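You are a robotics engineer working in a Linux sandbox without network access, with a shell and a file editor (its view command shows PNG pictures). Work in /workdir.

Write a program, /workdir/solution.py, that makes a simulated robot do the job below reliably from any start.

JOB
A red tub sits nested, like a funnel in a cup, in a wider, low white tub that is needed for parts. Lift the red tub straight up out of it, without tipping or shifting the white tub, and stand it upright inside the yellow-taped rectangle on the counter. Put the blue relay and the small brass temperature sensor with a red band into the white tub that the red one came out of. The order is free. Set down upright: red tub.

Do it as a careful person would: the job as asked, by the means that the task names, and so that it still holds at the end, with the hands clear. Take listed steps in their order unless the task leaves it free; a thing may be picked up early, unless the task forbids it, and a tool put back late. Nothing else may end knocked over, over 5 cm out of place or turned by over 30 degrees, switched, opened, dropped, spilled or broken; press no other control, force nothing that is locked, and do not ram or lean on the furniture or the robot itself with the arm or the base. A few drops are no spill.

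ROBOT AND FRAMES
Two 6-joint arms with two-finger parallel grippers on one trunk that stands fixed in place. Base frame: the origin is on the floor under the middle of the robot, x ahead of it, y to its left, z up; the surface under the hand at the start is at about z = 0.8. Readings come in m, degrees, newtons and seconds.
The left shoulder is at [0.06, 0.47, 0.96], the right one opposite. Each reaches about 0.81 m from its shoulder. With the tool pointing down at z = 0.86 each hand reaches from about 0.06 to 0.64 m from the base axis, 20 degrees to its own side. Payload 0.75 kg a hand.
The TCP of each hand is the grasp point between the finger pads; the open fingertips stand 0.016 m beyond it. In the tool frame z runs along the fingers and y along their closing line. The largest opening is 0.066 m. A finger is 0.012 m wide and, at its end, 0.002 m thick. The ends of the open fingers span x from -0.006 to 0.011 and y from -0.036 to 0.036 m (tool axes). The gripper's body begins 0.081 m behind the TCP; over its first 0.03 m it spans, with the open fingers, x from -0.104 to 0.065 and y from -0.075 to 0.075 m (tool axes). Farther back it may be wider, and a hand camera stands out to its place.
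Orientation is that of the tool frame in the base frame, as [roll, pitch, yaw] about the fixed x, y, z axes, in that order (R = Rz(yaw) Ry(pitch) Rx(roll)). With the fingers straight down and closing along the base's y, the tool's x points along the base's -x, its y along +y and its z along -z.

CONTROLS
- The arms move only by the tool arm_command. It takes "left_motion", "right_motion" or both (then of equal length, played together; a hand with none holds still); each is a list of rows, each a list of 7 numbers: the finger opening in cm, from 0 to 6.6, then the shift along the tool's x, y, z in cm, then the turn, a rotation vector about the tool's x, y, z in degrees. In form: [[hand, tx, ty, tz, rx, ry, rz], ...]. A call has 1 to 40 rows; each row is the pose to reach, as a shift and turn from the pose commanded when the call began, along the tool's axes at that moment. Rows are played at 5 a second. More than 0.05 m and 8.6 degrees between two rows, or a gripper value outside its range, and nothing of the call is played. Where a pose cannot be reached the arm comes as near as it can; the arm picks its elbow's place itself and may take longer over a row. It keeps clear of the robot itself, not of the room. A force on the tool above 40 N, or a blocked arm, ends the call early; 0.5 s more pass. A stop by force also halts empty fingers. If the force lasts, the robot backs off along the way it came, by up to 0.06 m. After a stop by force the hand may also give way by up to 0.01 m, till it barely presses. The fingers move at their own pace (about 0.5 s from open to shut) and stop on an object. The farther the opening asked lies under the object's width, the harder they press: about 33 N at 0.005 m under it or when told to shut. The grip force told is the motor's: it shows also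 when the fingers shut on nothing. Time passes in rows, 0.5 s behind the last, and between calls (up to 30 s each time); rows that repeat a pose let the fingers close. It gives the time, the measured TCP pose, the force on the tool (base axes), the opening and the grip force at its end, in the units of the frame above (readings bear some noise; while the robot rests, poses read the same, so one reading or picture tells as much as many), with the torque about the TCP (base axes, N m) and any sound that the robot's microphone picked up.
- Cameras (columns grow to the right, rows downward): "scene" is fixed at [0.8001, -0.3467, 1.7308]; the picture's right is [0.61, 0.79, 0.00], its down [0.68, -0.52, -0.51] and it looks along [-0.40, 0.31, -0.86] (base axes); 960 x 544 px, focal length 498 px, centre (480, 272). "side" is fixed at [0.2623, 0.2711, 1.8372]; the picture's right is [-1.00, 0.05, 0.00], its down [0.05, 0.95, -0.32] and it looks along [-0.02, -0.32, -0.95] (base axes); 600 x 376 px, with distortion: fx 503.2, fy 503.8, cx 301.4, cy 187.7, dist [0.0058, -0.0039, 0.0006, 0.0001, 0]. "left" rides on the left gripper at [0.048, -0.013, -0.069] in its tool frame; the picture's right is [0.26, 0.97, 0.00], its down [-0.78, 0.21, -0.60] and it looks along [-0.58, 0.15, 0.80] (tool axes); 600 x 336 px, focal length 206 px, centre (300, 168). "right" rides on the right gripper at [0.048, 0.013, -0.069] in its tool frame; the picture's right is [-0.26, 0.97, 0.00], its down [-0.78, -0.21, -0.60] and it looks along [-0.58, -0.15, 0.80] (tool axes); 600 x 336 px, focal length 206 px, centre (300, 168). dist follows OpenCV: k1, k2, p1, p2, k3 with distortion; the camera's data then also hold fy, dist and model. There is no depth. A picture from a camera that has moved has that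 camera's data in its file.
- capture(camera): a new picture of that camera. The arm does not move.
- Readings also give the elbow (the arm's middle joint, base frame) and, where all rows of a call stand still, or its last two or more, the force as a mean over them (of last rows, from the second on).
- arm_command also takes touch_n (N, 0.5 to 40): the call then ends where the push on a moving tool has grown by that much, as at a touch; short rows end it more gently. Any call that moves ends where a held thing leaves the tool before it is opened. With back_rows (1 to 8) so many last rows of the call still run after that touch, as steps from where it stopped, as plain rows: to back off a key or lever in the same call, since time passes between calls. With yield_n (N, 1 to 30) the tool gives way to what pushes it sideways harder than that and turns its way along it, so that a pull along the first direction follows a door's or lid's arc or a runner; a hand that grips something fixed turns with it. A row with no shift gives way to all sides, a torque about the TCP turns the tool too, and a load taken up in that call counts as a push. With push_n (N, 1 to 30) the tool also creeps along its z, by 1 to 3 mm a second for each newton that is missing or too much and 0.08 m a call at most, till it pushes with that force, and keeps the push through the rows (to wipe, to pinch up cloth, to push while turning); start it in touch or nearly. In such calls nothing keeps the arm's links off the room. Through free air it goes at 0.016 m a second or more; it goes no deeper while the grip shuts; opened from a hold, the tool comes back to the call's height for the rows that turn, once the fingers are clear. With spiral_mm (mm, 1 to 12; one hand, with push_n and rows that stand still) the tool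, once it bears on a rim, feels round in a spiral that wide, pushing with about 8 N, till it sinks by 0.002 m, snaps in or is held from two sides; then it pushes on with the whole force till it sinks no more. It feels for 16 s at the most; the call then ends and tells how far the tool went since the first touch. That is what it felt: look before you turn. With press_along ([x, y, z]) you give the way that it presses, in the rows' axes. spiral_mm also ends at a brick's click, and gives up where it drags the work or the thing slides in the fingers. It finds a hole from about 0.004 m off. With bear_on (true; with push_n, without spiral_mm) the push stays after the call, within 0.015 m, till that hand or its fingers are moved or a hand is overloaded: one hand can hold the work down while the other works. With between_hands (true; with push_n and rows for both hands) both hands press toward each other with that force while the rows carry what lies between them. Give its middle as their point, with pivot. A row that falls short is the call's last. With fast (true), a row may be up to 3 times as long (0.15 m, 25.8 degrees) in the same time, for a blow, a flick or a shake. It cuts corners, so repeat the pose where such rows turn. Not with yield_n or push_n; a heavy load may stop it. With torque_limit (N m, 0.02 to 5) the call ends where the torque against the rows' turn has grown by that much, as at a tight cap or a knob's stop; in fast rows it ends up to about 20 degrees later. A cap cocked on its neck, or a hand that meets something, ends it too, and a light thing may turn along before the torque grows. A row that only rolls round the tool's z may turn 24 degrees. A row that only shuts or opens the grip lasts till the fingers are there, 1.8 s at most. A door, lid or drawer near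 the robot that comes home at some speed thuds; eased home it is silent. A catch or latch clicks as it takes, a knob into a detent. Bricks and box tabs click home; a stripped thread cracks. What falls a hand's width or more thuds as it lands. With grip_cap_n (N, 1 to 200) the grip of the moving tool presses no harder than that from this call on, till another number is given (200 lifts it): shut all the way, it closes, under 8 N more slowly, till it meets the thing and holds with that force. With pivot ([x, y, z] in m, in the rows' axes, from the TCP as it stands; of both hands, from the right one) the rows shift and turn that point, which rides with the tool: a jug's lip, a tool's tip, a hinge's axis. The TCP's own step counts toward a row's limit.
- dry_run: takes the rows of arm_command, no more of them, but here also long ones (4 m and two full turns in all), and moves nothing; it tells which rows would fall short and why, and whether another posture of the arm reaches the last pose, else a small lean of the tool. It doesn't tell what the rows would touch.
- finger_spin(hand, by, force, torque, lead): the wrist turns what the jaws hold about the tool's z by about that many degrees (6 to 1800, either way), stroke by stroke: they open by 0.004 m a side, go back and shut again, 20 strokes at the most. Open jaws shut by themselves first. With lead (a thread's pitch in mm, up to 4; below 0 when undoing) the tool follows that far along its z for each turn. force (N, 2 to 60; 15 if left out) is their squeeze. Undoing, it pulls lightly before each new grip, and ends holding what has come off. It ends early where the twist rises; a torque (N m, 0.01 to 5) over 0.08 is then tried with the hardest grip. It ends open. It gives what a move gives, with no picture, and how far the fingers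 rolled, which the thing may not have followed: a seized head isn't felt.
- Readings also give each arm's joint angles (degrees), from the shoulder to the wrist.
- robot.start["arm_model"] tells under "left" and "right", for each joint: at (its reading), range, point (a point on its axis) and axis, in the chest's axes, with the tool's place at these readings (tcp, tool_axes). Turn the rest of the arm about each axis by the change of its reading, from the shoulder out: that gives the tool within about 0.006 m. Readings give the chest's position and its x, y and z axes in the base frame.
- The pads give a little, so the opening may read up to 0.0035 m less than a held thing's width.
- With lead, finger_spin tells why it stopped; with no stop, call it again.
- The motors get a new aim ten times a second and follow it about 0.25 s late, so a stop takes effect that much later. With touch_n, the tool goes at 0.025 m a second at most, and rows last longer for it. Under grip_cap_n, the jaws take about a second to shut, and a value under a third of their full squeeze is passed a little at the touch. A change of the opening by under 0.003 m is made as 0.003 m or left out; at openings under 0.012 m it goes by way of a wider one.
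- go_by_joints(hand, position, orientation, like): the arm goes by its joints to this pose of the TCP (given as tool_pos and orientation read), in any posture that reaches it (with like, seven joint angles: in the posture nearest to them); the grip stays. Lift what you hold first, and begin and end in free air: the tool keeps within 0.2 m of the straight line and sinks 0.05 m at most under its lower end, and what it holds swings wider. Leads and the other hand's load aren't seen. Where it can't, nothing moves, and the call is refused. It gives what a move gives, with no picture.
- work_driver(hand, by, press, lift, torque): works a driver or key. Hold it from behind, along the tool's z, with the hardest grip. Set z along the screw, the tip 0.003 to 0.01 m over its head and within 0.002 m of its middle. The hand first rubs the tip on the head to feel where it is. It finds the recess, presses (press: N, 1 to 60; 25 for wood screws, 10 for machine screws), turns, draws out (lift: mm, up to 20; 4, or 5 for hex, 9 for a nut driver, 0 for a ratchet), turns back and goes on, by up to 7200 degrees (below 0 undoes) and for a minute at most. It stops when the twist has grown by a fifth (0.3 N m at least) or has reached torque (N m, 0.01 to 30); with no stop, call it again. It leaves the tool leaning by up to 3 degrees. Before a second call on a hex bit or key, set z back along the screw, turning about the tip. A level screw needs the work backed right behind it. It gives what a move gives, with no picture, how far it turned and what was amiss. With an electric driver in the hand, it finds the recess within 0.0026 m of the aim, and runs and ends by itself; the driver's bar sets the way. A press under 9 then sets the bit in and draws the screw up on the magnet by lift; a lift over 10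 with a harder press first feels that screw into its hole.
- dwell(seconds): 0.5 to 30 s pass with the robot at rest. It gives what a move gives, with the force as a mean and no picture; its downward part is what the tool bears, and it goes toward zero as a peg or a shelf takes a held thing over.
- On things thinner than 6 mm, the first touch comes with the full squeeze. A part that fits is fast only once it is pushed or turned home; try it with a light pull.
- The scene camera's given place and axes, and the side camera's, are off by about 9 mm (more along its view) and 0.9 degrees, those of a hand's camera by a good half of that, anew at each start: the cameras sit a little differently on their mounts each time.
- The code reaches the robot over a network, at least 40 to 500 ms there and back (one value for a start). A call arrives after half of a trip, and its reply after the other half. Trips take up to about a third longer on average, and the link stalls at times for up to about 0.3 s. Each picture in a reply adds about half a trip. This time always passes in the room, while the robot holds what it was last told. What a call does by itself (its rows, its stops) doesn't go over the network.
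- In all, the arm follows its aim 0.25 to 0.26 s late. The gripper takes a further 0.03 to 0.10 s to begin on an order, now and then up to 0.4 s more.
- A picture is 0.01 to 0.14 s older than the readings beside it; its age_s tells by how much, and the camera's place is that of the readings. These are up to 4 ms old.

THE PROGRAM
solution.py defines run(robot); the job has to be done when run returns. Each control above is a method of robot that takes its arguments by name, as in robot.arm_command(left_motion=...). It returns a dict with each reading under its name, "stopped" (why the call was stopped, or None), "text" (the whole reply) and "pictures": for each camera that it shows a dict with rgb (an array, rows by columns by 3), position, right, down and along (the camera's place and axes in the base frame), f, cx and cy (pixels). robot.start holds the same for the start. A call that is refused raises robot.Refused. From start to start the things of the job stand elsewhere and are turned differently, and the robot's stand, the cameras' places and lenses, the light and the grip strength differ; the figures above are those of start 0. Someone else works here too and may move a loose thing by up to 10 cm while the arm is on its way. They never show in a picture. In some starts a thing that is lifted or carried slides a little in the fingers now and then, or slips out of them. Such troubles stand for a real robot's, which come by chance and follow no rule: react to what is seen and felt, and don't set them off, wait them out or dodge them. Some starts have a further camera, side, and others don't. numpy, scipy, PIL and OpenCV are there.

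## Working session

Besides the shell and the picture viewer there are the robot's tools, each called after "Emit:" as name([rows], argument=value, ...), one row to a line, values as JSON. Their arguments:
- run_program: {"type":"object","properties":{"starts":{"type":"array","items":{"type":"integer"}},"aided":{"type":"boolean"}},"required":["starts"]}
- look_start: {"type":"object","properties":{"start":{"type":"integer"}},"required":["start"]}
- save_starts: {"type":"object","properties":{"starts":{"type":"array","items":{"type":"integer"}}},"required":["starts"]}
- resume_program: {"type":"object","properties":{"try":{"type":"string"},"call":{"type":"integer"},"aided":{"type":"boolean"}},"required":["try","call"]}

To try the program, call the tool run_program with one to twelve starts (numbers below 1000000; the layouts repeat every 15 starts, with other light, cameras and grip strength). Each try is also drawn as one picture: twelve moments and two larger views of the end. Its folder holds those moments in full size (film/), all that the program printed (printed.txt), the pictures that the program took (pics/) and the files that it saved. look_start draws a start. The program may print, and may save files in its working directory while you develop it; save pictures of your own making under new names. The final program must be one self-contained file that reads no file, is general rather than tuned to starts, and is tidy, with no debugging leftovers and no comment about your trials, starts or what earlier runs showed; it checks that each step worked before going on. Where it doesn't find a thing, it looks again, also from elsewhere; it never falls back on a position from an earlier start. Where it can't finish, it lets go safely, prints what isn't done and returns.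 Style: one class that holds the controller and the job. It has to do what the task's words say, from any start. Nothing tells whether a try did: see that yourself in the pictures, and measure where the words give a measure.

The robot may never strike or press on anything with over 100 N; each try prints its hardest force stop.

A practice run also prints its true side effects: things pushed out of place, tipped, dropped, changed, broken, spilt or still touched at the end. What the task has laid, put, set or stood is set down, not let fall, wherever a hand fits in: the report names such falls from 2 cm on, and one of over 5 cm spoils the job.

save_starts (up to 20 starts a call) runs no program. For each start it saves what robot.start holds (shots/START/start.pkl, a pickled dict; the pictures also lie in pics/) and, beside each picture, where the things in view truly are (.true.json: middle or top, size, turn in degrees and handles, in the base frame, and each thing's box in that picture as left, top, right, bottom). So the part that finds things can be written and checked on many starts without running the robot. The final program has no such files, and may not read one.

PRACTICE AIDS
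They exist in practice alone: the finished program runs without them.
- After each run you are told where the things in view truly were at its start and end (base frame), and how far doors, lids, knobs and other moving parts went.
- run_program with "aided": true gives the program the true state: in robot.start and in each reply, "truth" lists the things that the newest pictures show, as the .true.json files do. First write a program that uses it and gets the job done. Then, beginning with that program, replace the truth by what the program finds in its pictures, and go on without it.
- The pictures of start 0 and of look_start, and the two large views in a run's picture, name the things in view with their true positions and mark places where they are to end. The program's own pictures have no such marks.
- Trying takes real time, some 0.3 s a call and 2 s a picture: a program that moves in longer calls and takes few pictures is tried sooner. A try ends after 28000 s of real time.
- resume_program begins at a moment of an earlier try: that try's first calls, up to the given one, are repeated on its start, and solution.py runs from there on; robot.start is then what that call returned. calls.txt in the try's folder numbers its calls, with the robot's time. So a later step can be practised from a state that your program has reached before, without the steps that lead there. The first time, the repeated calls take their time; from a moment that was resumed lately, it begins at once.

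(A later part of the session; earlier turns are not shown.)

```bash
cd /workdir && cat dev/devlog.py dev/e3.py dev/fake.py dev/geo.py dev/sheet.py; ls -R runs/005_start2 | head -100; cat runs/005_start2/dev.txt
```

```text
import pickle, traceback, time as _time
np.set_printoptions(precision=4,suppress=True,linewidth=200)
class Dev(TubJob):
    def __init__(s,robot):
        s.log=[]; s.f=open('dev.txt','w'); s.tr=robot.start.get('truth'); s.n=0; s.views=[]
        super().__init__(robot)
    def say(s,*a): print(f'[{s.n} {s.reading["time"]:.0f}s]',*a,file=s.f,flush=True)
    def call(s,control,**kw):
        r=super().call(control,**kw); s.n+=1
        if r.get('truth'): s.tr=r['truth']
        if r.get('stopped'): s.say('STOPPED',r['stopped'])
        if 'sound' in r.get('text',''): s.say('TEXT',r['text'].split('chest axes')[-1][50:])
        s.log.append((control,kw,{k:v for k,v in r.items() if k!='pictures'}))
        return r
    def look(s,name):
        v=super().look(name); d=dict(vars(v)); d['rgb']=np.uint8(v.rgb); d['truth']=s.tr; d['n']=s.n
        d['errors']=s.arms[name].errors.copy() if name in HANDS else s.fixed[name].copy(); d['tape']=s.tape; d['places']=dict(s.places); s.views.append(d); return v
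    def move(s,hand,point,axes,*a,**k):
        p0=s.true_pose(hand)[0]
        r=super().move(hand,point,axes,*a,**k); p,R=s.true_pose(hand)
        s.say('  move',hand,point,'len',round(1000*np.linalg.norm(point-p0)),'miss',np.round((p-point)*1000,1),np.round(Rotation.from_matrix(R@axes.T).as_rotvec(degrees=True),1),'gap',s.gap(hand),'F',s.reading[hand+'_contact_force'],r); return r
    def thing(s,name,near=None):
        t=[x for x in s.tr if x['name']==name]
        if near is not None and t: t.sort(key=lambda x:np.linalg.norm(np.array(x.get('centre',[0,0])[:2])-near[:2]))
        return t[0] if t else None
    def save(s): pickle.dump(dict(log=s.log,views=s.views,start={k:v for k,v in s.robot.start.items() if k!='pictures'},arms={h:s.arms[h].errors for h in HANDS},fixed=s.fixed,tape=s.tape),open('log.pkl','wb'))
def run(robot):
    j=Dev(robot)
    try:
        T0={n:j.thing(n,np.array([0.2,0.05])) for n in('tub of nuts','relay','temperature sensor','packing area')}
        v=j.look('scene'); j.tape=j.find_tape(v); j.say('tape',j.tape,T0['packing area']['top'])
        j.tape=np.r_[T0['packing area']['top'],np.pi/2]
        j.calibrate_fixed(v); j.say(j.fixed)
        j.park('left'); h='right'; j.calibrate(h); j.say(j.arms[h].errors*1000,[len(e[1]) for e in j.arms[h].tape_edges])
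        tub=np.r_[T0['tub of nuts']['centre'][:2],0.889]
        def st(tag):
            j.look(h); j.say(tag,[(n,{k:v for k,v in (j.thing(n) or {}).items() if k in('centre','tilt','yaw','foot_top_z')}) for n in('tub of nuts','plastic tub')],j.gap(h))
        yaw=j.bearing(h,tub); R=j.pointing(yaw)
        p=tub-R[:,1]*0.036-UP*0.018-R@TIP
        j.move(h,p+UP*0.08,R,straight=False); st('hover')
        j.arms[h].opening=0.024
        j.settle(h,p+UP*0.03,R); st('low')
        j.settle(h,p,R,0.03); st('in')
        j.set_fingers(h,0); st('shut')
        j.move(h,p+UP*0.02,R,0.02); st('lift')
        j.move(h,p+UP*0.09,R,0.04); st('lift'); j.look('scene')
        g=j.tape[:3]+[-0.025,-0.02,0.085]; R2=j.pointing(j.bearing(h,g)); p2=g-R2[:,1]*0.036-UP*0.018-R2@TIP
        j.move(h,p2+UP*0.09,R2,0.08); j.settle(h,p2+UP*0.02,R2); st('over')
        for dz in (0.01,0.005,0,-0.005):
            j.move(h,p2+UP*dz,R2,0.02,learn=False); st('dn')
        j.set_fingers(h,0.024); st('open')
        j.move(h,p2+UP*0.09,R2,0.05); st('up')
        for dz in (0.1,0.03):
            j.move(h,tub+UP*dz-j.heading(yaw)*0.03,j.within_reach(h,tub+UP*dz-j.heading(yaw)*0.03,R)); st('white')
        j.move(h,tub+UP*0.1-j.heading(yaw)*0.06,R)
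        j.park(h); j.look('scene'); j.look('side'); h='left'; j.calibrate(h); j.say(j.arms[h].errors*1000,[len(e[1]) for e in j.arms[h].tape_edges])
        for n in('relay','temperature sensor'):
            c=np.array(T0[n]['centre'])
            for dy,dz in((0,0.12),(60,0.1),(-60,0.06),(0,0.045),(0,0.13)):
                if n=='relay' and np.linalg.norm(c[:2]-tub[:2])<0.13: dz=max(dz,0.1)
                yaw=j.bearing(h,c)+dy*DEG; p=c+UP*dz-j.heading(yaw)*0.01
                j.move(h,p,j.within_reach(h,p,j.pointing(yaw)),straight=False)
                if dz!=0.13: j.look(h)
    except Exception: print(traceback.format_exc())
    finally: j.save()
import pickle,sys,numpy as np
class Fake:
    class Refused(Exception): pass
    def __init__(s,n): s.start=pickle.load(open(f'/workdir/shots/{n}/start.pkl','rb'))
    def capture(s,camera): return dict(pictures={camera:s.start['pictures'][camera]},stopped=None)
import numpy as np, cv2, pickle, json, glob
from scipy.spatial.transform import Rotation as Rot
from scipy.optimize import least_squares
from scipy.ndimage import map_coordinates
np.set_printoptions(precision=4,suppress=True,linewidth=200)
def cam(p):
    M=np.array([p['right'],p['down'],p['along']],float).T
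    M=Rot.from_matrix(M).as_matrix()
    return dict(c=np.array(p['position'],float),M=M,f=np.array([p['f'],p.get('fy',p['f'])]),o=np.array([p['cx'],p['cy']])-0.5)
def proj(k,X):
    q=(np.asarray(X)-k['c'])@k['M']; return q[...,:2]/np.maximum(q[...,2:],1e-3)*k['f']+k['o']
def ray(k,uv):
    uv=np.asarray(uv,float); q=np.concatenate([(uv-k['o'])/k['f'],np.ones(uv.shape[:-1]+(1,))],-1); return q@k['M'].T
def onz(k,uv,z):
    d=ray(k,uv); return k['c']+d*((z-k['c'][2])/np.minimum(d[...,2:],-1e-3))
def moved(k,x):
    return dict(k,c=k['c']+x[:3],M=Rot.from_rotvec(x[3:6]).as_matrix()@k['M'])
def hsv(rgb): return cv2.cvtColor(rgb.astype(np.float32)/255,cv2.COLOR_RGB2HSV)
def yellow(rgb):
    h=hsv(rgb); return (h[...,0]>36)&(h[...,0]<68)&(h[...,1]>0.45)&(h[...,2]>0.45)
def red(rgb):
    h=hsv(rgb); return ((h[...,0]<18)|(h[...,0]>345))&(h[...,1]>0.55)&(h[...,2]>0.2)
def samp(img,uv): return map_coordinates(img,[uv[...,1],uv[...,0]],order=1,mode='nearest')
def edge(img,uv,n,reach,mins):
    """falling edge along n"""
    t=np.arange(-reach,reach+.01,0.25)
    P=samp(img,uv[:,None]+t[None,:,None]*n[:,None])
    g=P[:,:-8]-P[:,8:]; tt=t[4:-4]
    i=g.argmax(1); gm=g.max(1)
    w=np.clip(g-0.6*gm[:,None],0,None)*(abs(tt[None]-tt[i][:,None])<2.1)
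    s=(w*tt).sum(1)/(w.sum(1)+1e-9)
    H,W=img.shape
    ok=(gm>mins)&(i>0)&(i<len(tt)-1)&(uv[:,0]>3)&(uv[:,0]<W-4)&(uv[:,1]>3)&(uv[:,1]<H-4)
    return uv+s[:,None]*n,ok
def rect_pts(c,hx,hy,sgn,n=30):
    X=[];N=[]
    t=np.linspace(-1,1,n)
    for s in(-1,1):
        X+=[np.c_[np.full(n,s*hx),t*(hy-0.015),np.zeros(n)],np.c_[t*(hx-0.015),np.full(n,s*hy),np.zeros(n)]]
        N+=[np.tile([s*sgn,0,0],(n,1)),np.tile([0,s*sgn,0],(n,1))]
    return np.vstack(X)+c,np.vstack(N).astype(float)
def normals(k,X,N):
    T=np.cross([0,0,1.],N); t=proj(k,X+1e-4*T)-proj(k,X); n=np.c_[t[:,1],-t[:,0]]; n/=np.linalg.norm(n,axis=1)[:,None]+1e-12
    return n*np.sign(((proj(k,X+1e-4*N)-proj(k,X))*n).sum(1))[:,None]
DIM=np.array([0.0903,0.1253,0.0797,0.1147,0.0365])
def model(k,area,tub,dim):
    A,NA=rect_pts(area,dim[0],dim[1],1); B,NB=rect_pts(area,dim[2],dim[3],-1)
    a=np.linspace(0,2*np.pi,72,endpoint=False); NC=np.c_[np.cos(a),np.sin(a),0*a]
    C=np.array([tub[0],tub[1],tub[2]])+dim[4]*NC
    return np.vstack([A,B,C]),np.vstack([NA,NB,NC]),np.r_[np.zeros(240),np.ones(72)]
def truepose(p,area,tub,x0=None,dim=DIM,draw=None):
    k=cam(p); rgb=p['rgb']; f=rgb.astype(np.float32)
    Y=(f[...,0]+f[...,1])/2-f[...,2]; Rd=f[...,0]-f[...,1]
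    dy=cv2.distanceTransform((~yellow(rgb)).astype(np.uint8),cv2.DIST_L2,5)
    rm=red(rgb).astype(np.uint8); cs=cv2.findContours(rm,cv2.RETR_EXTERNAL,cv2.CHAIN_APPROX_NONE)[0]
    e=np.ones_like(rm)
    if cs: cv2.drawContours(e,[cv2.convexHull(max(cs,key=cv2.contourArea))],-1,0,1)
    dr=cv2.distanceTransform(e,cv2.DIST_L2,5)
    X,N,kind=model(k,area,tub,dim)
    vis=(kind==0)|(((k['c']-X)*N).sum(1)<0)
    H,W=Y.shape
    def r0(x):
        uv=proj(moved(k,x),X); d=np.where(kind==0,samp(dy,uv),samp(dr,uv)*1.5)
        ins=(uv[:,0]>0)&(uv[:,0]<W)&(uv[:,1]>0)&(uv[:,1]<H)
        return np.r_[np.where(ins,d,3)[vis],x[:3]/0.003,x[3:]/0.03]
    best=None
    rng=np.random.default_rng(0)
    for i in range(10):
        s=least_squares(r0,(np.zeros(6) if x0 is None else x0)+(i>0)*np.r_[0,0,0,rng.normal(0,0.04,3)],loss='cauchy',f_scale=3,x_scale=0.01,diff_step=None,max_nfev=30)
        if best is None or s.cost<best.cost: best=s
    x=best.x
    for reach in(5,3.5,3):
        kk=moved(k,x); uv=proj(kk,X); n=normals(kk,X,N)
        e1,o1=edge(Y,uv,n,reach,35); e2,o2=edge(Rd,uv,n,reach,30)
        E=np.where(kind[:,None]==0,e1,e2); ok=np.where(kind==0,o1,o2)&vis
        def r1(x): return np.r_[((proj(moved(k,x),X[ok])-E[ok])*n[ok]).sum(1),x[:3]/0.05,x[3:]/0.3]
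        s=least_squares(r1,x,loss='cauchy',f_scale=0.4,x_scale=0.01); x=s.x
    sd=np.sqrt(np.diag(np.linalg.inv(s.jac.T@s.jac)))*0.5
    if draw is not None:
        im=cv2.resize(rgb[...,::-1],None,fx=2,fy=2)
        for q,o in zip(proj(moved(k,x),X),ok): cv2.circle(im,tuple(np.clip(np.round(q*2+.5),-99,9999).astype(int).tolist()),1,(0,255,0) if o else (255,0,0),-1)
        cv2.imwrite(draw,im)
    return x,dict(n=(int(ok[kind==0].sum()),int(ok[kind==1].sum())),res=float(np.median(abs(s.fun[:-6]))),sd=sd,E=E,ok=ok,nn=n)
def things(s):
    th={}
    for f in glob.glob(f'/workdir/shots/{s}/pics/*.true.json'):
        for t in json.load(open(f))['things']: th.setdefault(t['name'],[]).append(t)
    tub=th['tub of nuts'][0]['centre']
    out={n:v[0] for n,v in th.items()}
    out['relay']=[t for t in th['relay'] if not(abs(t['centre'][0]-tub[0]-0.195)<0.003 and abs(t['yaw']+70)<2)][0]
    return out
def rz(a): c,s=np.cos(a),np.sin(a); return np.array([[c,-s,0],[s,c,0],[0,0,1]])
def ry(a): c,s=np.cos(a),np.sin(a); return np.array([[c,0,s],[0,1,0],[-s,0,c]])
SH={'left':np.array([0.06,0.47,0.96]),'right':np.array([0.06,-0.47,0.96])}
def fk(h,q):
    R=rz(q[0])@ry(q[1]); p=SH[h]+R@[0.0596,0,0.3]; R=R@ry(q[2]); p=p+R@[0,0,0.3]; R=R@rz(q[3])@ry(q[4])@rz(q[5]); return p+R@[0,0,0.1998],R
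def ik(h,p,R):
    w=p-0.1998*R[:,2]-SH[h]; q1=np.arctan2(w[1],w[0]); D=np.linalg.norm(w); a=np.hypot(0.0596,0.3); b=0.3; al=np.arctan2(0.0596,0.3)
    e=np.arccos(np.clip((D*D-a*a-b*b)/(2*a*b),-1,1)); q2=np.arctan2(np.hypot(w[0],w[1]),w[2])-np.arctan2(b*np.sin(e),a+b*np.cos(e))-al; q3=e+al
    W=(rz(q1)@ry(q2+q3)).T@R
    return np.array([q1,q2,q3,np.arctan2(W[1,2],W[0,2]),np.arccos(W[2,2]),np.arctan2(W[2,1],-W[2,0])])
def rpose(e,h): return np.array(e[h+'_tool_pos']),Rot.from_euler('xyz',e[h+'_orientation'],degrees=True).as_matrix()
import sys,glob,cv2,numpy as np,os
d=sys.argv[1]; pat=sys.argv[2]; a=int(sys.argv[3]) if len(sys.argv)>3 else 0; n=int(sys.argv[4]) if len(sys.argv)>4 else 12
fs=sorted(sum([glob.glob(f'{d}/pics/*{p}*.png') for p in pat.split(',')],[]))[a:a+n]
ims=[]
for f in fs:
    im=cv2.resize(cv2.imread(f),(600,336)); cv2.putText(im,os.path.basename(f)[:-4],(4,16),0,0.55,(0,255,0),1); ims.append(im)
while len(ims)%3: ims.append(np.zeros_like(ims[0]))
cv2.imwrite('pics/sheet.png',np.vstack([np.hstack(ims[i:i+3]) for i in range(0,len(ims),3)]))
runs/005_start2:
calls.txt
dev.txt
film
film.png
log.pkl
pics
printed.txt
solution.py

runs/005_start2/film:
00_0s.png
01_11s.png
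02_35s.png
03_55s.png
04_66s.png
05_77s.png
06_95s.png
07_103s.png
08_119s.png
09_135s.png
10_167s.png
11_185s.png

runs/005_start2/pics:
000_left.json
000_left.png
000_right.json
000_right.png
000_scene.json
000_scene.png
000_side.json
000_side.png
001_scene.json
001_scene.png
005_right.json
005_right.png
007_right.json
007_right.png
010_right.json
010_right.png
013_right.json
013_right.png
016_right.json
016_right.png
020_right.json
020_right.png
023_right.json
023_right.png
026_right.json
026_right.png
029_right.json
029_right.png
031_right.json
031_right.png
033_right.json
033_right.png
036_right.json
036_right.png
037_scene.json
037_scene.png
042_right.json
042_right.png
044_right.json
044_right.png
046_right.json
046_right.png
049_right.json
049_right.png
051_right.json
051_right.png
054_right.json
054_right.png
056_right.json
056_right.png
059_right.json
059_right.png
061_right.json
061_right.png
065_scene.json
065_scene.png
066_side.json
066_side.png
069_left.json
069_left.png
071_left.json
071_left.png
074_left.json
074_left.png
076_left.json
076_left.png
079_left.json
079_left.png
081_left.json
081_left.png
084_left.json
084_left.png
086_left.json
086_left.png
090_left.json
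[1 0s] tape [ 0.5818 -0.2583  0.8     1.5694] [0.595, -0.26, 0.8]
[1 0s] {'scene': array([ 0.0033, -0.0004, -0.0015, -0.0041, -0.0145,  0.0002,  0.0039]), 'side': array([0., 0., 0., 0., 0., 0., 0.])}
[2 5s]   move left [0.32   0.4699 1.0599] len 348 miss [-1.4  1.  -0.2] [-1.1 -0.   0.1] gap 0.0659 F [13.7, -1.2, 6.6] True
[3 11s]   move right [ 0.4829 -0.3162  1.1299] len 228 miss [-0.8 -1.2 -1.5] [0.1 0.5 0. ] gap 0.0299 F [11.2, 5.9, 1.6] True
[7 21s]   move right [ 0.5019 -0.2966  1.08  ] len 57 miss [ 1.3 -0.7 -2.2] [ 0.1  0.3 -0. ] gap 0.0659 F [-22.4, -10.1, -13.0] True
[9 26s]   move right [ 0.4419 -0.1881  1.    ] len 149 miss [ 1.2  1.4 -5.6] [-0.1  0.5  0.2] gap 0.0659 F [19.7, 14.1, 4.0] True
[11 35s]   move right [ 0.5318 -0.4168  1.02  ] len 247 miss [-0.  -1.1  0.3] [ 0.   0.3 -0.5] gap 0.0659 F [-4.3, -0.2, -7.5] True
[14 47s]   move right [ 0.3872 -0.126   0.97  ] len 330 miss [ 0.3 -0.4 -6.9] [-1.   0.2 -0.1] gap 0.0659 F [4.2, 3.5, 3.7] True
[15 47s] [  8.388    3.4823  -3.1485  -9.2863  50.8788  10.9147   9.3808  -2.9139   0.0219  -2.941    2.8248   2.6091  -1.0383  -4.4725 -14.4044   5.0352] [134, 119, 120, 85]
[16 55s]   move right [ 0.4764 -0.1245  0.967 ] len 89 miss [-1.   1.3  0.4] [-0.   0.1  0.2] gap 0.0659 F [-21.9, -17.9, -6.6] True
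[17 55s] hover [('tub of nuts', {'centre': [0.45, -0.1, 0.846], 'yaw': -90.0, 'tilt': 0, 'foot_top_z': [0.804, 0.889]}), ('plastic tub', {'centre': [0.45, -0.1, 0.833], 'yaw': -90.0, 'tilt': 0, 'foot_top_z': [0.8, 0.867]})] 0.0659
[18 58s]   move right [ 0.4764 -0.1245  0.917 ] len 50 miss [-0.2  1.4  1.5] [ 0.2 -0.1  0.2] gap 0.0241 F [2.7, 2.6, 6.2] True
[19 59s]   move right [ 0.4764 -0.1245  0.917 ] len 2 miss [ 0.8 -0.7 -0.9] [-0.3 -0.2  0.1] gap 0.0241 F [-2.6, -1.7, 3.3] True
[20 59s] low [('tub of nuts', {'centre': [0.45, -0.1, 0.846], 'yaw': -90.0, 'tilt': 0, 'foot_top_z': [0.804, 0.889]}), ('plastic tub', {'centre': [0.45, -0.1, 0.833], 'yaw': -90.0, 'tilt': 0, 'foot_top_z': [0.8, 0.867]})] 0.0241
[21 61s]   move right [ 0.4764 -0.1245  0.887 ] len 29 miss [ 0.2 -0.4 -0.7] [-0.2  0.  -0.1] gap 0.0241 F [4.0, 2.8, 5.1] True
[22 61s] in [('tub of nuts', {'centre': [0.45, -0.1, 0.846], 'yaw': -90.0, 'tilt': 0, 'foot_top_z': [0.804, 0.889]}), ('plastic tub', {'centre': [0.45, -0.1, 0.833], 'yaw': -90.0, 'tilt': 0, 'foot_top_z': [0.8, 0.867]})] 0.0241
[24 64s] shut [('tub of nuts', {'centre': [0.451, -0.104, 0.846], 'yaw': -87.0, 'tilt': 0, 'foot_top_z': [0.804, 0.889]}), ('plastic tub', {'centre': [0.45, -0.1, 0.833], 'yaw': -90.0, 'tilt': 0, 'foot_top_z': [0.8, 0.867]})] 0.0029
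[25 66s]   move right [ 0.4764 -0.1245  0.907 ] len 22 miss [-0.4 -0.7 -8.9] [-0.7  0.5 -0.2] gap 0.0029 F [0.0, -1.7, -10.9] True
[26 66s] lift [('tub of nuts', {'centre': [0.451, -0.105, 0.858], 'yaw': -87.0, 'tilt': 1, 'foot_top_z': [0.815, 0.902]}), ('plastic tub', {'centre': [0.45, -0.101, 0.834], 'yaw': -90.0, 'tilt': 0, 'foot_top_z': [0.8, 0.867]})] 0.0029
[27 70s]   move right [ 0.4764 -0.1245  0.977 ] len 79 miss [-0.3  1.3 -3.4] [-0.4  0.4  0. ] gap 0.0029 F [-13.2, -11.5, -6.6] True
[28 70s] lift [('tub of nuts', {'centre': [0.451, -0.102, 0.934], 'yaw': -87.0, 'tilt': 1, 'foot_top_z': [0.89, 0.978]}), ('plastic tub', {'centre': [0.45, -0.101, 0.834], 'yaw': -90.0, 'tilt': 0, 'foot_top_z': [0.8, 0.867]})] 0.0029
[30 74s]   move right [ 0.5847 -0.3129  0.973 ] len 219 miss [ 0.1  1.2 -1.1] [0.4 0.  0.4] gap 0.0029 F [-29.1, -8.0, -9.3] True
[31 76s]   move right [ 0.5847 -0.3129  0.903 ] len 69 miss [-1.1  0.7 -2.7] [ 0.3  0.4 -0.1] gap 0.0029 F [6.9, 2.9, 4.2] True
[32 78s]   move right [ 0.5847 -0.3129  0.903 ] len 3 miss [-0.2 -0.5 -0.3] [-0.1  0.1  0. ] gap 0.0029 F [4.1, -0.4, -5.6] True
[33 78s] over [('tub of nuts', {'centre': [0.57, -0.284, 0.863], 'yaw': -110.0, 'tilt': 1, 'foot_top_z': [0.82, 0.907]}), ('plastic tub', {'centre': [0.45, -0.101, 0.834], 'yaw': -90.0, 'tilt': 0, 'foot_top_z': [0.8, 0.867]})] 0.0029
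[34 80s]   move right [ 0.5847 -0.3129  0.893 ] len 10 miss [-1.8 -1.  -1.8] [-0.1  0.5  0. ] gap 0.0029 F [-25.1, -6.3, -4.8] True
[35 80s] dn [('tub of nuts', {'centre': [0.568, -0.284, 0.852], 'yaw': -110.0, 'tilt': 1, 'foot_top_z': [0.809, 0.896]}), ('plastic tub', {'centre': [0.45, -0.101, 0.834], 'yaw': -90.0, 'tilt': 0, 'foot_top_z': [0.8, 0.867]})] 0.0029
[36 82s]   move right [ 0.5847 -0.3129  0.888 ] len 4 miss [-1.  -0.5  1.2] [0.  0.2 0. ] gap 0.0029 F [5.7, 1.3, 2.9] True
[37 82s] dn [('tub of nuts', {'centre': [0.569, -0.284, 0.85], 'yaw': -110.0, 'tilt': 1, 'foot_top_z': [0.807, 0.894]}), ('plastic tub', {'centre': [0.45, -0.101, 0.834], 'yaw': -90.0, 'tilt': 0, 'foot_top_z': [0.8, 0.867]})] 0.0029
[38 83s]   move right [ 0.5847 -0.3129  0.883 ] len 6 miss [-0.6 -0.4  2.4] [ 0.1 -0.   0. ] gap 0.0029 F [2.7, 0.7, 3.3] True
[39 83s] dn [('tub of nuts', {'centre': [0.569, -0.284, 0.847], 'yaw': -110.0, 'tilt': 1, 'foot_top_z': [0.803, 0.89]}), ('plastic tub', {'centre': [0.45, -0.101, 0.834], 'yaw': -90.0, 'tilt': 0, 'foot_top_z': [0.8, 0.867]})] 0.0029
[40 85s]   move right [ 0.5847 -0.3129  0.878 ] len 7 miss [ 0.8 -0.2  3.4] [ 0.1 -0.2 -0.1] gap 0.0029 F [11.3, 2.1, 7.5] True
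[41 85s] dn [('tub of nuts', {'centre': [0.57, -0.284, 0.843], 'yaw': -110.0, 'tilt': 1, 'foot_top_z': [0.8, 0.886]}), ('plastic tub', {'centre': [0.45, -0.101, 0.834], 'yaw': -90.0, 'tilt': 0, 'foot_top_z': [0.8, 0.867]})] 0.0029
[43 87s] open [('tub of nuts', {'centre': [0.57, -0.284, 0.843], 'yaw': -110.0, 'tilt': 0, 'foot_top_z': [0.8, 0.885]}), ('plastic tub', {'centre': [0.45, -0.101, 0.834], 'yaw': -90.0, 'tilt': 0, 'foot_top_z': [0.8, 0.867]})] 0.0241
[44 91s]   move right [ 0.5847 -0.3129  0.973 ] len 94 miss [-0.1  1.   0.9] [ 0.  -0.1 -0. ] gap 0.0241 F [-25.5, -8.2, -8.3] True
[45 91s] up [('tub of nuts', {'centre': [0.57, -0.284, 0.843], 'yaw': -110.0, 'tilt': 0, 'foot_top_z': [0.8, 0.885]}), ('plastic tub', {'centre': [0.45, -0.101, 0.834], 'yaw': -90.0, 'tilt': 0, 'foot_top_z': [0.8, 0.867]})] 0.0241
[46 95s]   move right [ 0.4282 -0.1207  0.989 ] len 248 miss [ 2.1 -1.3 -1.2] [-0.2 -0.3  0.1] gap 0.0241 F [-12.6, -13.5, -6.7] True
[47 95s] white [('tub of nuts', {'centre': [0.57, -0.284, 0.843], 'yaw': -110.0, 'tilt': 0, 'foot_top_z': [0.8, 0.885]}), ('plastic tub', {'centre': [0.45, -0.101, 0.834], 'yaw': -90.0, 'tilt': 0, 'foot_top_z': [0.8, 0.867]})] 0.0241
[48 97s]   move right [ 0.4282 -0.1207  0.919 ] len 69 miss [-0.3  0.6  5.6] [ 0.4 -0.7  0.2] gap 0.0241 F [3.2, 1.6, 6.2] True
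[49 97s] white [('tub of nuts', {'centre': [0.57, -0.284, 0.843], 'yaw': -110.0, 'tilt': 0, 'foot_top_z': [0.8, 0.885]}), ('plastic tub', {'centre': [0.45, -0.101, 0.834], 'yaw': -90.0, 'tilt': 0, 'foot_top_z': [0.8, 0.867]})] 0.0241
[50 99s]   move right [ 0.4065 -0.1413  0.989 ] len 71 miss [ 0.2 -0.2  0.1] [ 0.1 -0.  -0.1] gap 0.0241 F [2.4, 2.7, -6.9] True
[51 103s]   move right [ 0.32   -0.4701  1.0599] len 347 miss [-1.7 -0.9  1.8] [ 0.8 -0.8 -0.3] gap 0.0241 F [12.9, 0.9, 4.4] True
[54 109s]   move left [0.4829 0.316  1.1299] len 237 miss [-0.5  0.8 -1.8] [-0.6  0.5  0.1] gap 0.0299 F [-0.2, 1.6, 5.4] True
[58 119s]   move left [0.3851 0.0263 1.08  ] len 310 miss [-0.5 -0.1 -0.4] [ 0.6 -0.1  0.3] gap 0.0659 F [-18.4, 25.5, -15.6] True
[60 122s]   move left [ 0.3245 -0.0123  1.    ] len 108 miss [ 2.1 -0.6  3.4] [-0.2 -0.7 -0.1] gap 0.0659 F [5.3, -7.8, 8.0] True
[62 126s]   move left [0.4403 0.0725 1.02  ] len 143 miss [-0.9 -3.  -8. ] [ 0.4  0.5 -0. ] gap 0.0659 F [25.5, -27.2, 9.5] True
[64 132s]   move left [ 0.2814 -0.0336  0.97  ] len 195 miss [ 0.6  0.6 -1.1] [ 0.2 -0.3 -0.1] gap 0.0659 F [-5.6, 14.9, -2.7] True
[65 132s] [-15.6267  -8.7403 -10.0352  58.4559   3.4139  25.1009  -3.9436  -3.224   -4.5097   1.3816   3.1243   4.2234  -1.9541   1.1601  21.0255   8.7382] [125, 114, 126, 100]
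[66 136s]   move left [0.4216 0.1457 0.933 ] len 230 miss [ 0.1 -3.8 -0.3] [-0.2 -0.  -0. ] gap 0.0659 F [18.5, -16.4, 1.4] True
[68 141s]   move left [0.4195 0.1359 0.913 ] len 21 miss [-0.1 -1.8  0.2] [-0.4 -0.1  0.1] gap 0.0659 F [-2.1, 2.9, 1.1] True
[71 151s]   move left [0.4311 0.1488 0.873 ] len 44 miss [-0.7 -0.   1.1] [-0.   0.2  0.4] gap 0.0659 F [-7.4, 5.4, 2.2] True
[73 156s]   move left [0.4216 0.1457 0.858 ] len 19 miss [ 0.6 -1.3  1.6] [-0.1 -0.1 -0.1] gap 0.0659 F [-2.9, 3.5, 3.7] True
[75 159s]   move left [0.4216 0.1457 0.943 ] len 83 miss [-1.6  0.6 -4.2] [0.4 0.4 0.2] gap 0.0659 F [-0.1, 0.2, -9.7] True
[76 162s]   move left [0.3012 0.0328 0.929 ] len 165 miss [1.7 0.7 1.1] [-0.1 -0.5 -0.2] gap 0.0659 F [-7.0, 13.3, -0.6] True
[78 167s]   move left [0.296  0.0242 0.909 ] len 24 miss [-0.1  1.1 -2.1] [ 0.1 -0.1 -0. ] gap 0.0659 F [-4.6, 8.5, 1.8] True
[81 177s]   move left [0.3112 0.0326 0.869 ] len 41 miss [ 1.  -0.5  0.5] [-0.  -0.  -0.1] gap 0.0659 F [2.0, -4.6, 6.3] True
[83 183s]   move left [0.3012 0.0328 0.854 ] len 19 miss [ 0.1  1.1 -1.4] [ 0.3 -0.   0.1] gap 0.0659 F [4.8, -5.9, 3.7] True
[85 185s]   move left [0.3012 0.0328 0.939 ] len 86 miss [-0.6 -2.4 -1.7] [ 0.2 -0.2 -0.1] gap 0.0659 F [-0.6, 0.4, -9.2] True
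```

```bash
cd /workdir && python dev/sheet.py runs/005_start2 right 7 15 && cp pics/sheet.png pics/s1.png && python dev/sheet.py runs/005_start2 left 7 9 && cp pics/sheet.png pics/s2.png && python dev/sheet.py runs/005_start7 left 7 9 && cp pics/sheet.png pics/s3.png; grep -v move runs/005_start7/dev.txt | cut -c1-260
```

```text
[1 0s] tape [ 0.5546 -0.2702  0.8     1.5529] [0.545, -0.26, 0.8]
[1 0s] {'scene': array([-0.0002, -0.001 ,  0.0037,  0.0105,  0.0012,  0.0169,  0.004 ]), 'side': array([0., 0., 0., 0., 0., 0., 0.])}
[15 46s] [-28.2313   1.5526  -8.0129  88.8675 -16.6407 -58.1102  -6.0906  -4.7219  -0.7935   0.2021   8.3523  -0.7804  -5.0157  -3.2148  -4.6621   5.2677] [145, 120, 120, 83]
[17 53s] hover [('tub of nuts', {'centre': [0.4, -0.1, 0.846], 'yaw': -90.0, 'tilt': 0, 'foot_top_z': [0.804, 0.889]}), ('plastic tub', {'centre': [0.4, -0.1, 0.833], 'yaw': -90.0, 'tilt': 0, 'foot_top_z': [0.8, 0.867]})] 0.066
[19 56s] low [('tub of nuts', {'centre': [0.4, -0.1, 0.846], 'yaw': -90.0, 'tilt': 0, 'foot_top_z': [0.804, 0.889]}), ('plastic tub', {'centre': [0.4, -0.1, 0.833], 'yaw': -90.0, 'tilt': 0, 'foot_top_z': [0.8, 0.867]})] 0.0237
[21 58s] in [('tub of nuts', {'centre': [0.4, -0.1, 0.846], 'yaw': -90.0, 'tilt': 0, 'foot_top_z': [0.804, 0.889]}), ('plastic tub', {'centre': [0.4, -0.1, 0.833], 'yaw': -90.0, 'tilt': 0, 'foot_top_z': [0.8, 0.867]})] 0.0237
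[23 59s] shut [('tub of nuts', {'centre': [0.402, -0.102, 0.846], 'yaw': -89.0, 'tilt': 0, 'foot_top_z': [0.804, 0.889]}), ('plastic tub', {'centre': [0.4, -0.1, 0.833], 'yaw': -90.0, 'tilt': 0, 'foot_top_z': [0.8, 0.867]})] 0.0039
[25 62s] lift [('tub of nuts', {'centre': [0.401, -0.104, 0.857], 'yaw': -89.0, 'tilt': 2, 'foot_top_z': [0.813, 0.902]}), ('plastic tub', {'centre': [0.4, -0.1, 0.834], 'yaw': -90.0, 'tilt': 0, 'foot_top_z': [0.8, 0.867]})] 0.0039
[27 65s] lift [('tub of nuts', {'centre': [0.402, -0.104, 0.929], 'yaw': -86.0, 'tilt': 3, 'foot_top_z': [0.884, 0.974]}), ('plastic tub', {'centre': [0.4, -0.1, 0.834], 'yaw': -90.0, 'tilt': 0, 'foot_top_z': [0.8, 0.867]})] 0.0035
[33 74s] over [('tub of nuts', {'centre': [0.52, -0.283, 0.859], 'yaw': -111.0, 'tilt': 3, 'foot_top_z': [0.814, 0.904]}), ('plastic tub', {'centre': [0.4, -0.1, 0.834], 'yaw': -90.0, 'tilt': 0, 'foot_top_z': [0.8, 0.867]})] 0.0035
[35 75s] dn [('tub of nuts', {'centre': [0.52, -0.281, 0.851], 'yaw': -112.0, 'tilt': 2, 'foot_top_z': [0.807, 0.896]}), ('plastic tub', {'centre': [0.4, -0.1, 0.834], 'yaw': -90.0, 'tilt': 0, 'foot_top_z': [0.8, 0.867]})] 0.0035
[37 76s] dn [('tub of nuts', {'centre': [0.52, -0.283, 0.846], 'yaw': -112.0, 'tilt': 2, 'foot_top_z': [0.802, 0.891]}), ('plastic tub', {'centre': [0.4, -0.1, 0.834], 'yaw': -90.0, 'tilt': 0, 'foot_top_z': [0.8, 0.867]})] 0.0035
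[39 78s] dn [('tub of nuts', {'centre': [0.521, -0.283, 0.843], 'yaw': -111.0, 'tilt': 2, 'foot_top_z': [0.799, 0.887]}), ('plastic tub', {'centre': [0.4, -0.1, 0.834], 'yaw': -90.0, 'tilt': 0, 'foot_top_z': [0.8, 0.867]})] 0.0035
[41 80s] dn [('tub of nuts', {'centre': [0.521, -0.282, 0.843], 'yaw': -111.0, 'tilt': 0, 'foot_top_z': [0.8, 0.886]}), ('plastic tub', {'centre': [0.4, -0.1, 0.834], 'yaw': -90.0, 'tilt': 0, 'foot_top_z': [0.8, 0.867]})] 0.0035
[43 81s] open [('tub of nuts', {'centre': [0.521, -0.282, 0.843], 'yaw': -111.0, 'tilt': 0, 'foot_top_z': [0.8, 0.885]}), ('plastic tub', {'centre': [0.4, -0.1, 0.834], 'yaw': -90.0, 'tilt': 0, 'foot_top_z': [0.8, 0.867]})] 0.0246
[45 84s] up [('tub of nuts', {'centre': [0.521, -0.282, 0.843], 'yaw': -111.0, 'tilt': 0, 'foot_top_z': [0.8, 0.885]}), ('plastic tub', {'centre': [0.4, -0.1, 0.834], 'yaw': -90.0, 'tilt': 0, 'foot_top_z': [0.8, 0.867]})] 0.0246
[47 88s] white [('tub of nuts', {'centre': [0.521, -0.282, 0.843], 'yaw': -111.0, 'tilt': 0, 'foot_top_z': [0.8, 0.885]}), ('plastic tub', {'centre': [0.4, -0.1, 0.834], 'yaw': -90.0, 'tilt': 0, 'foot_top_z': [0.8, 0.867]})] 0.0246
[49 90s] white [('tub of nuts', {'centre': [0.521, -0.282, 0.843], 'yaw': -111.0, 'tilt': 0, 'foot_top_z': [0.8, 0.885]}), ('plastic tub', {'centre': [0.4, -0.1, 0.834], 'yaw': -90.0, 'tilt': 0, 'foot_top_z': [0.8, 0.867]})] 0.0246
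[65 122s] [  7.8283  -3.8081  -0.547  -29.8779 -15.6011 -55.5774  -1.8025   2.3985  -1.3782   0.3064  -7.4302 -10.4814  -0.7429  -0.9043  12.4169   7.4208] [101, 106, 129, 82]
```

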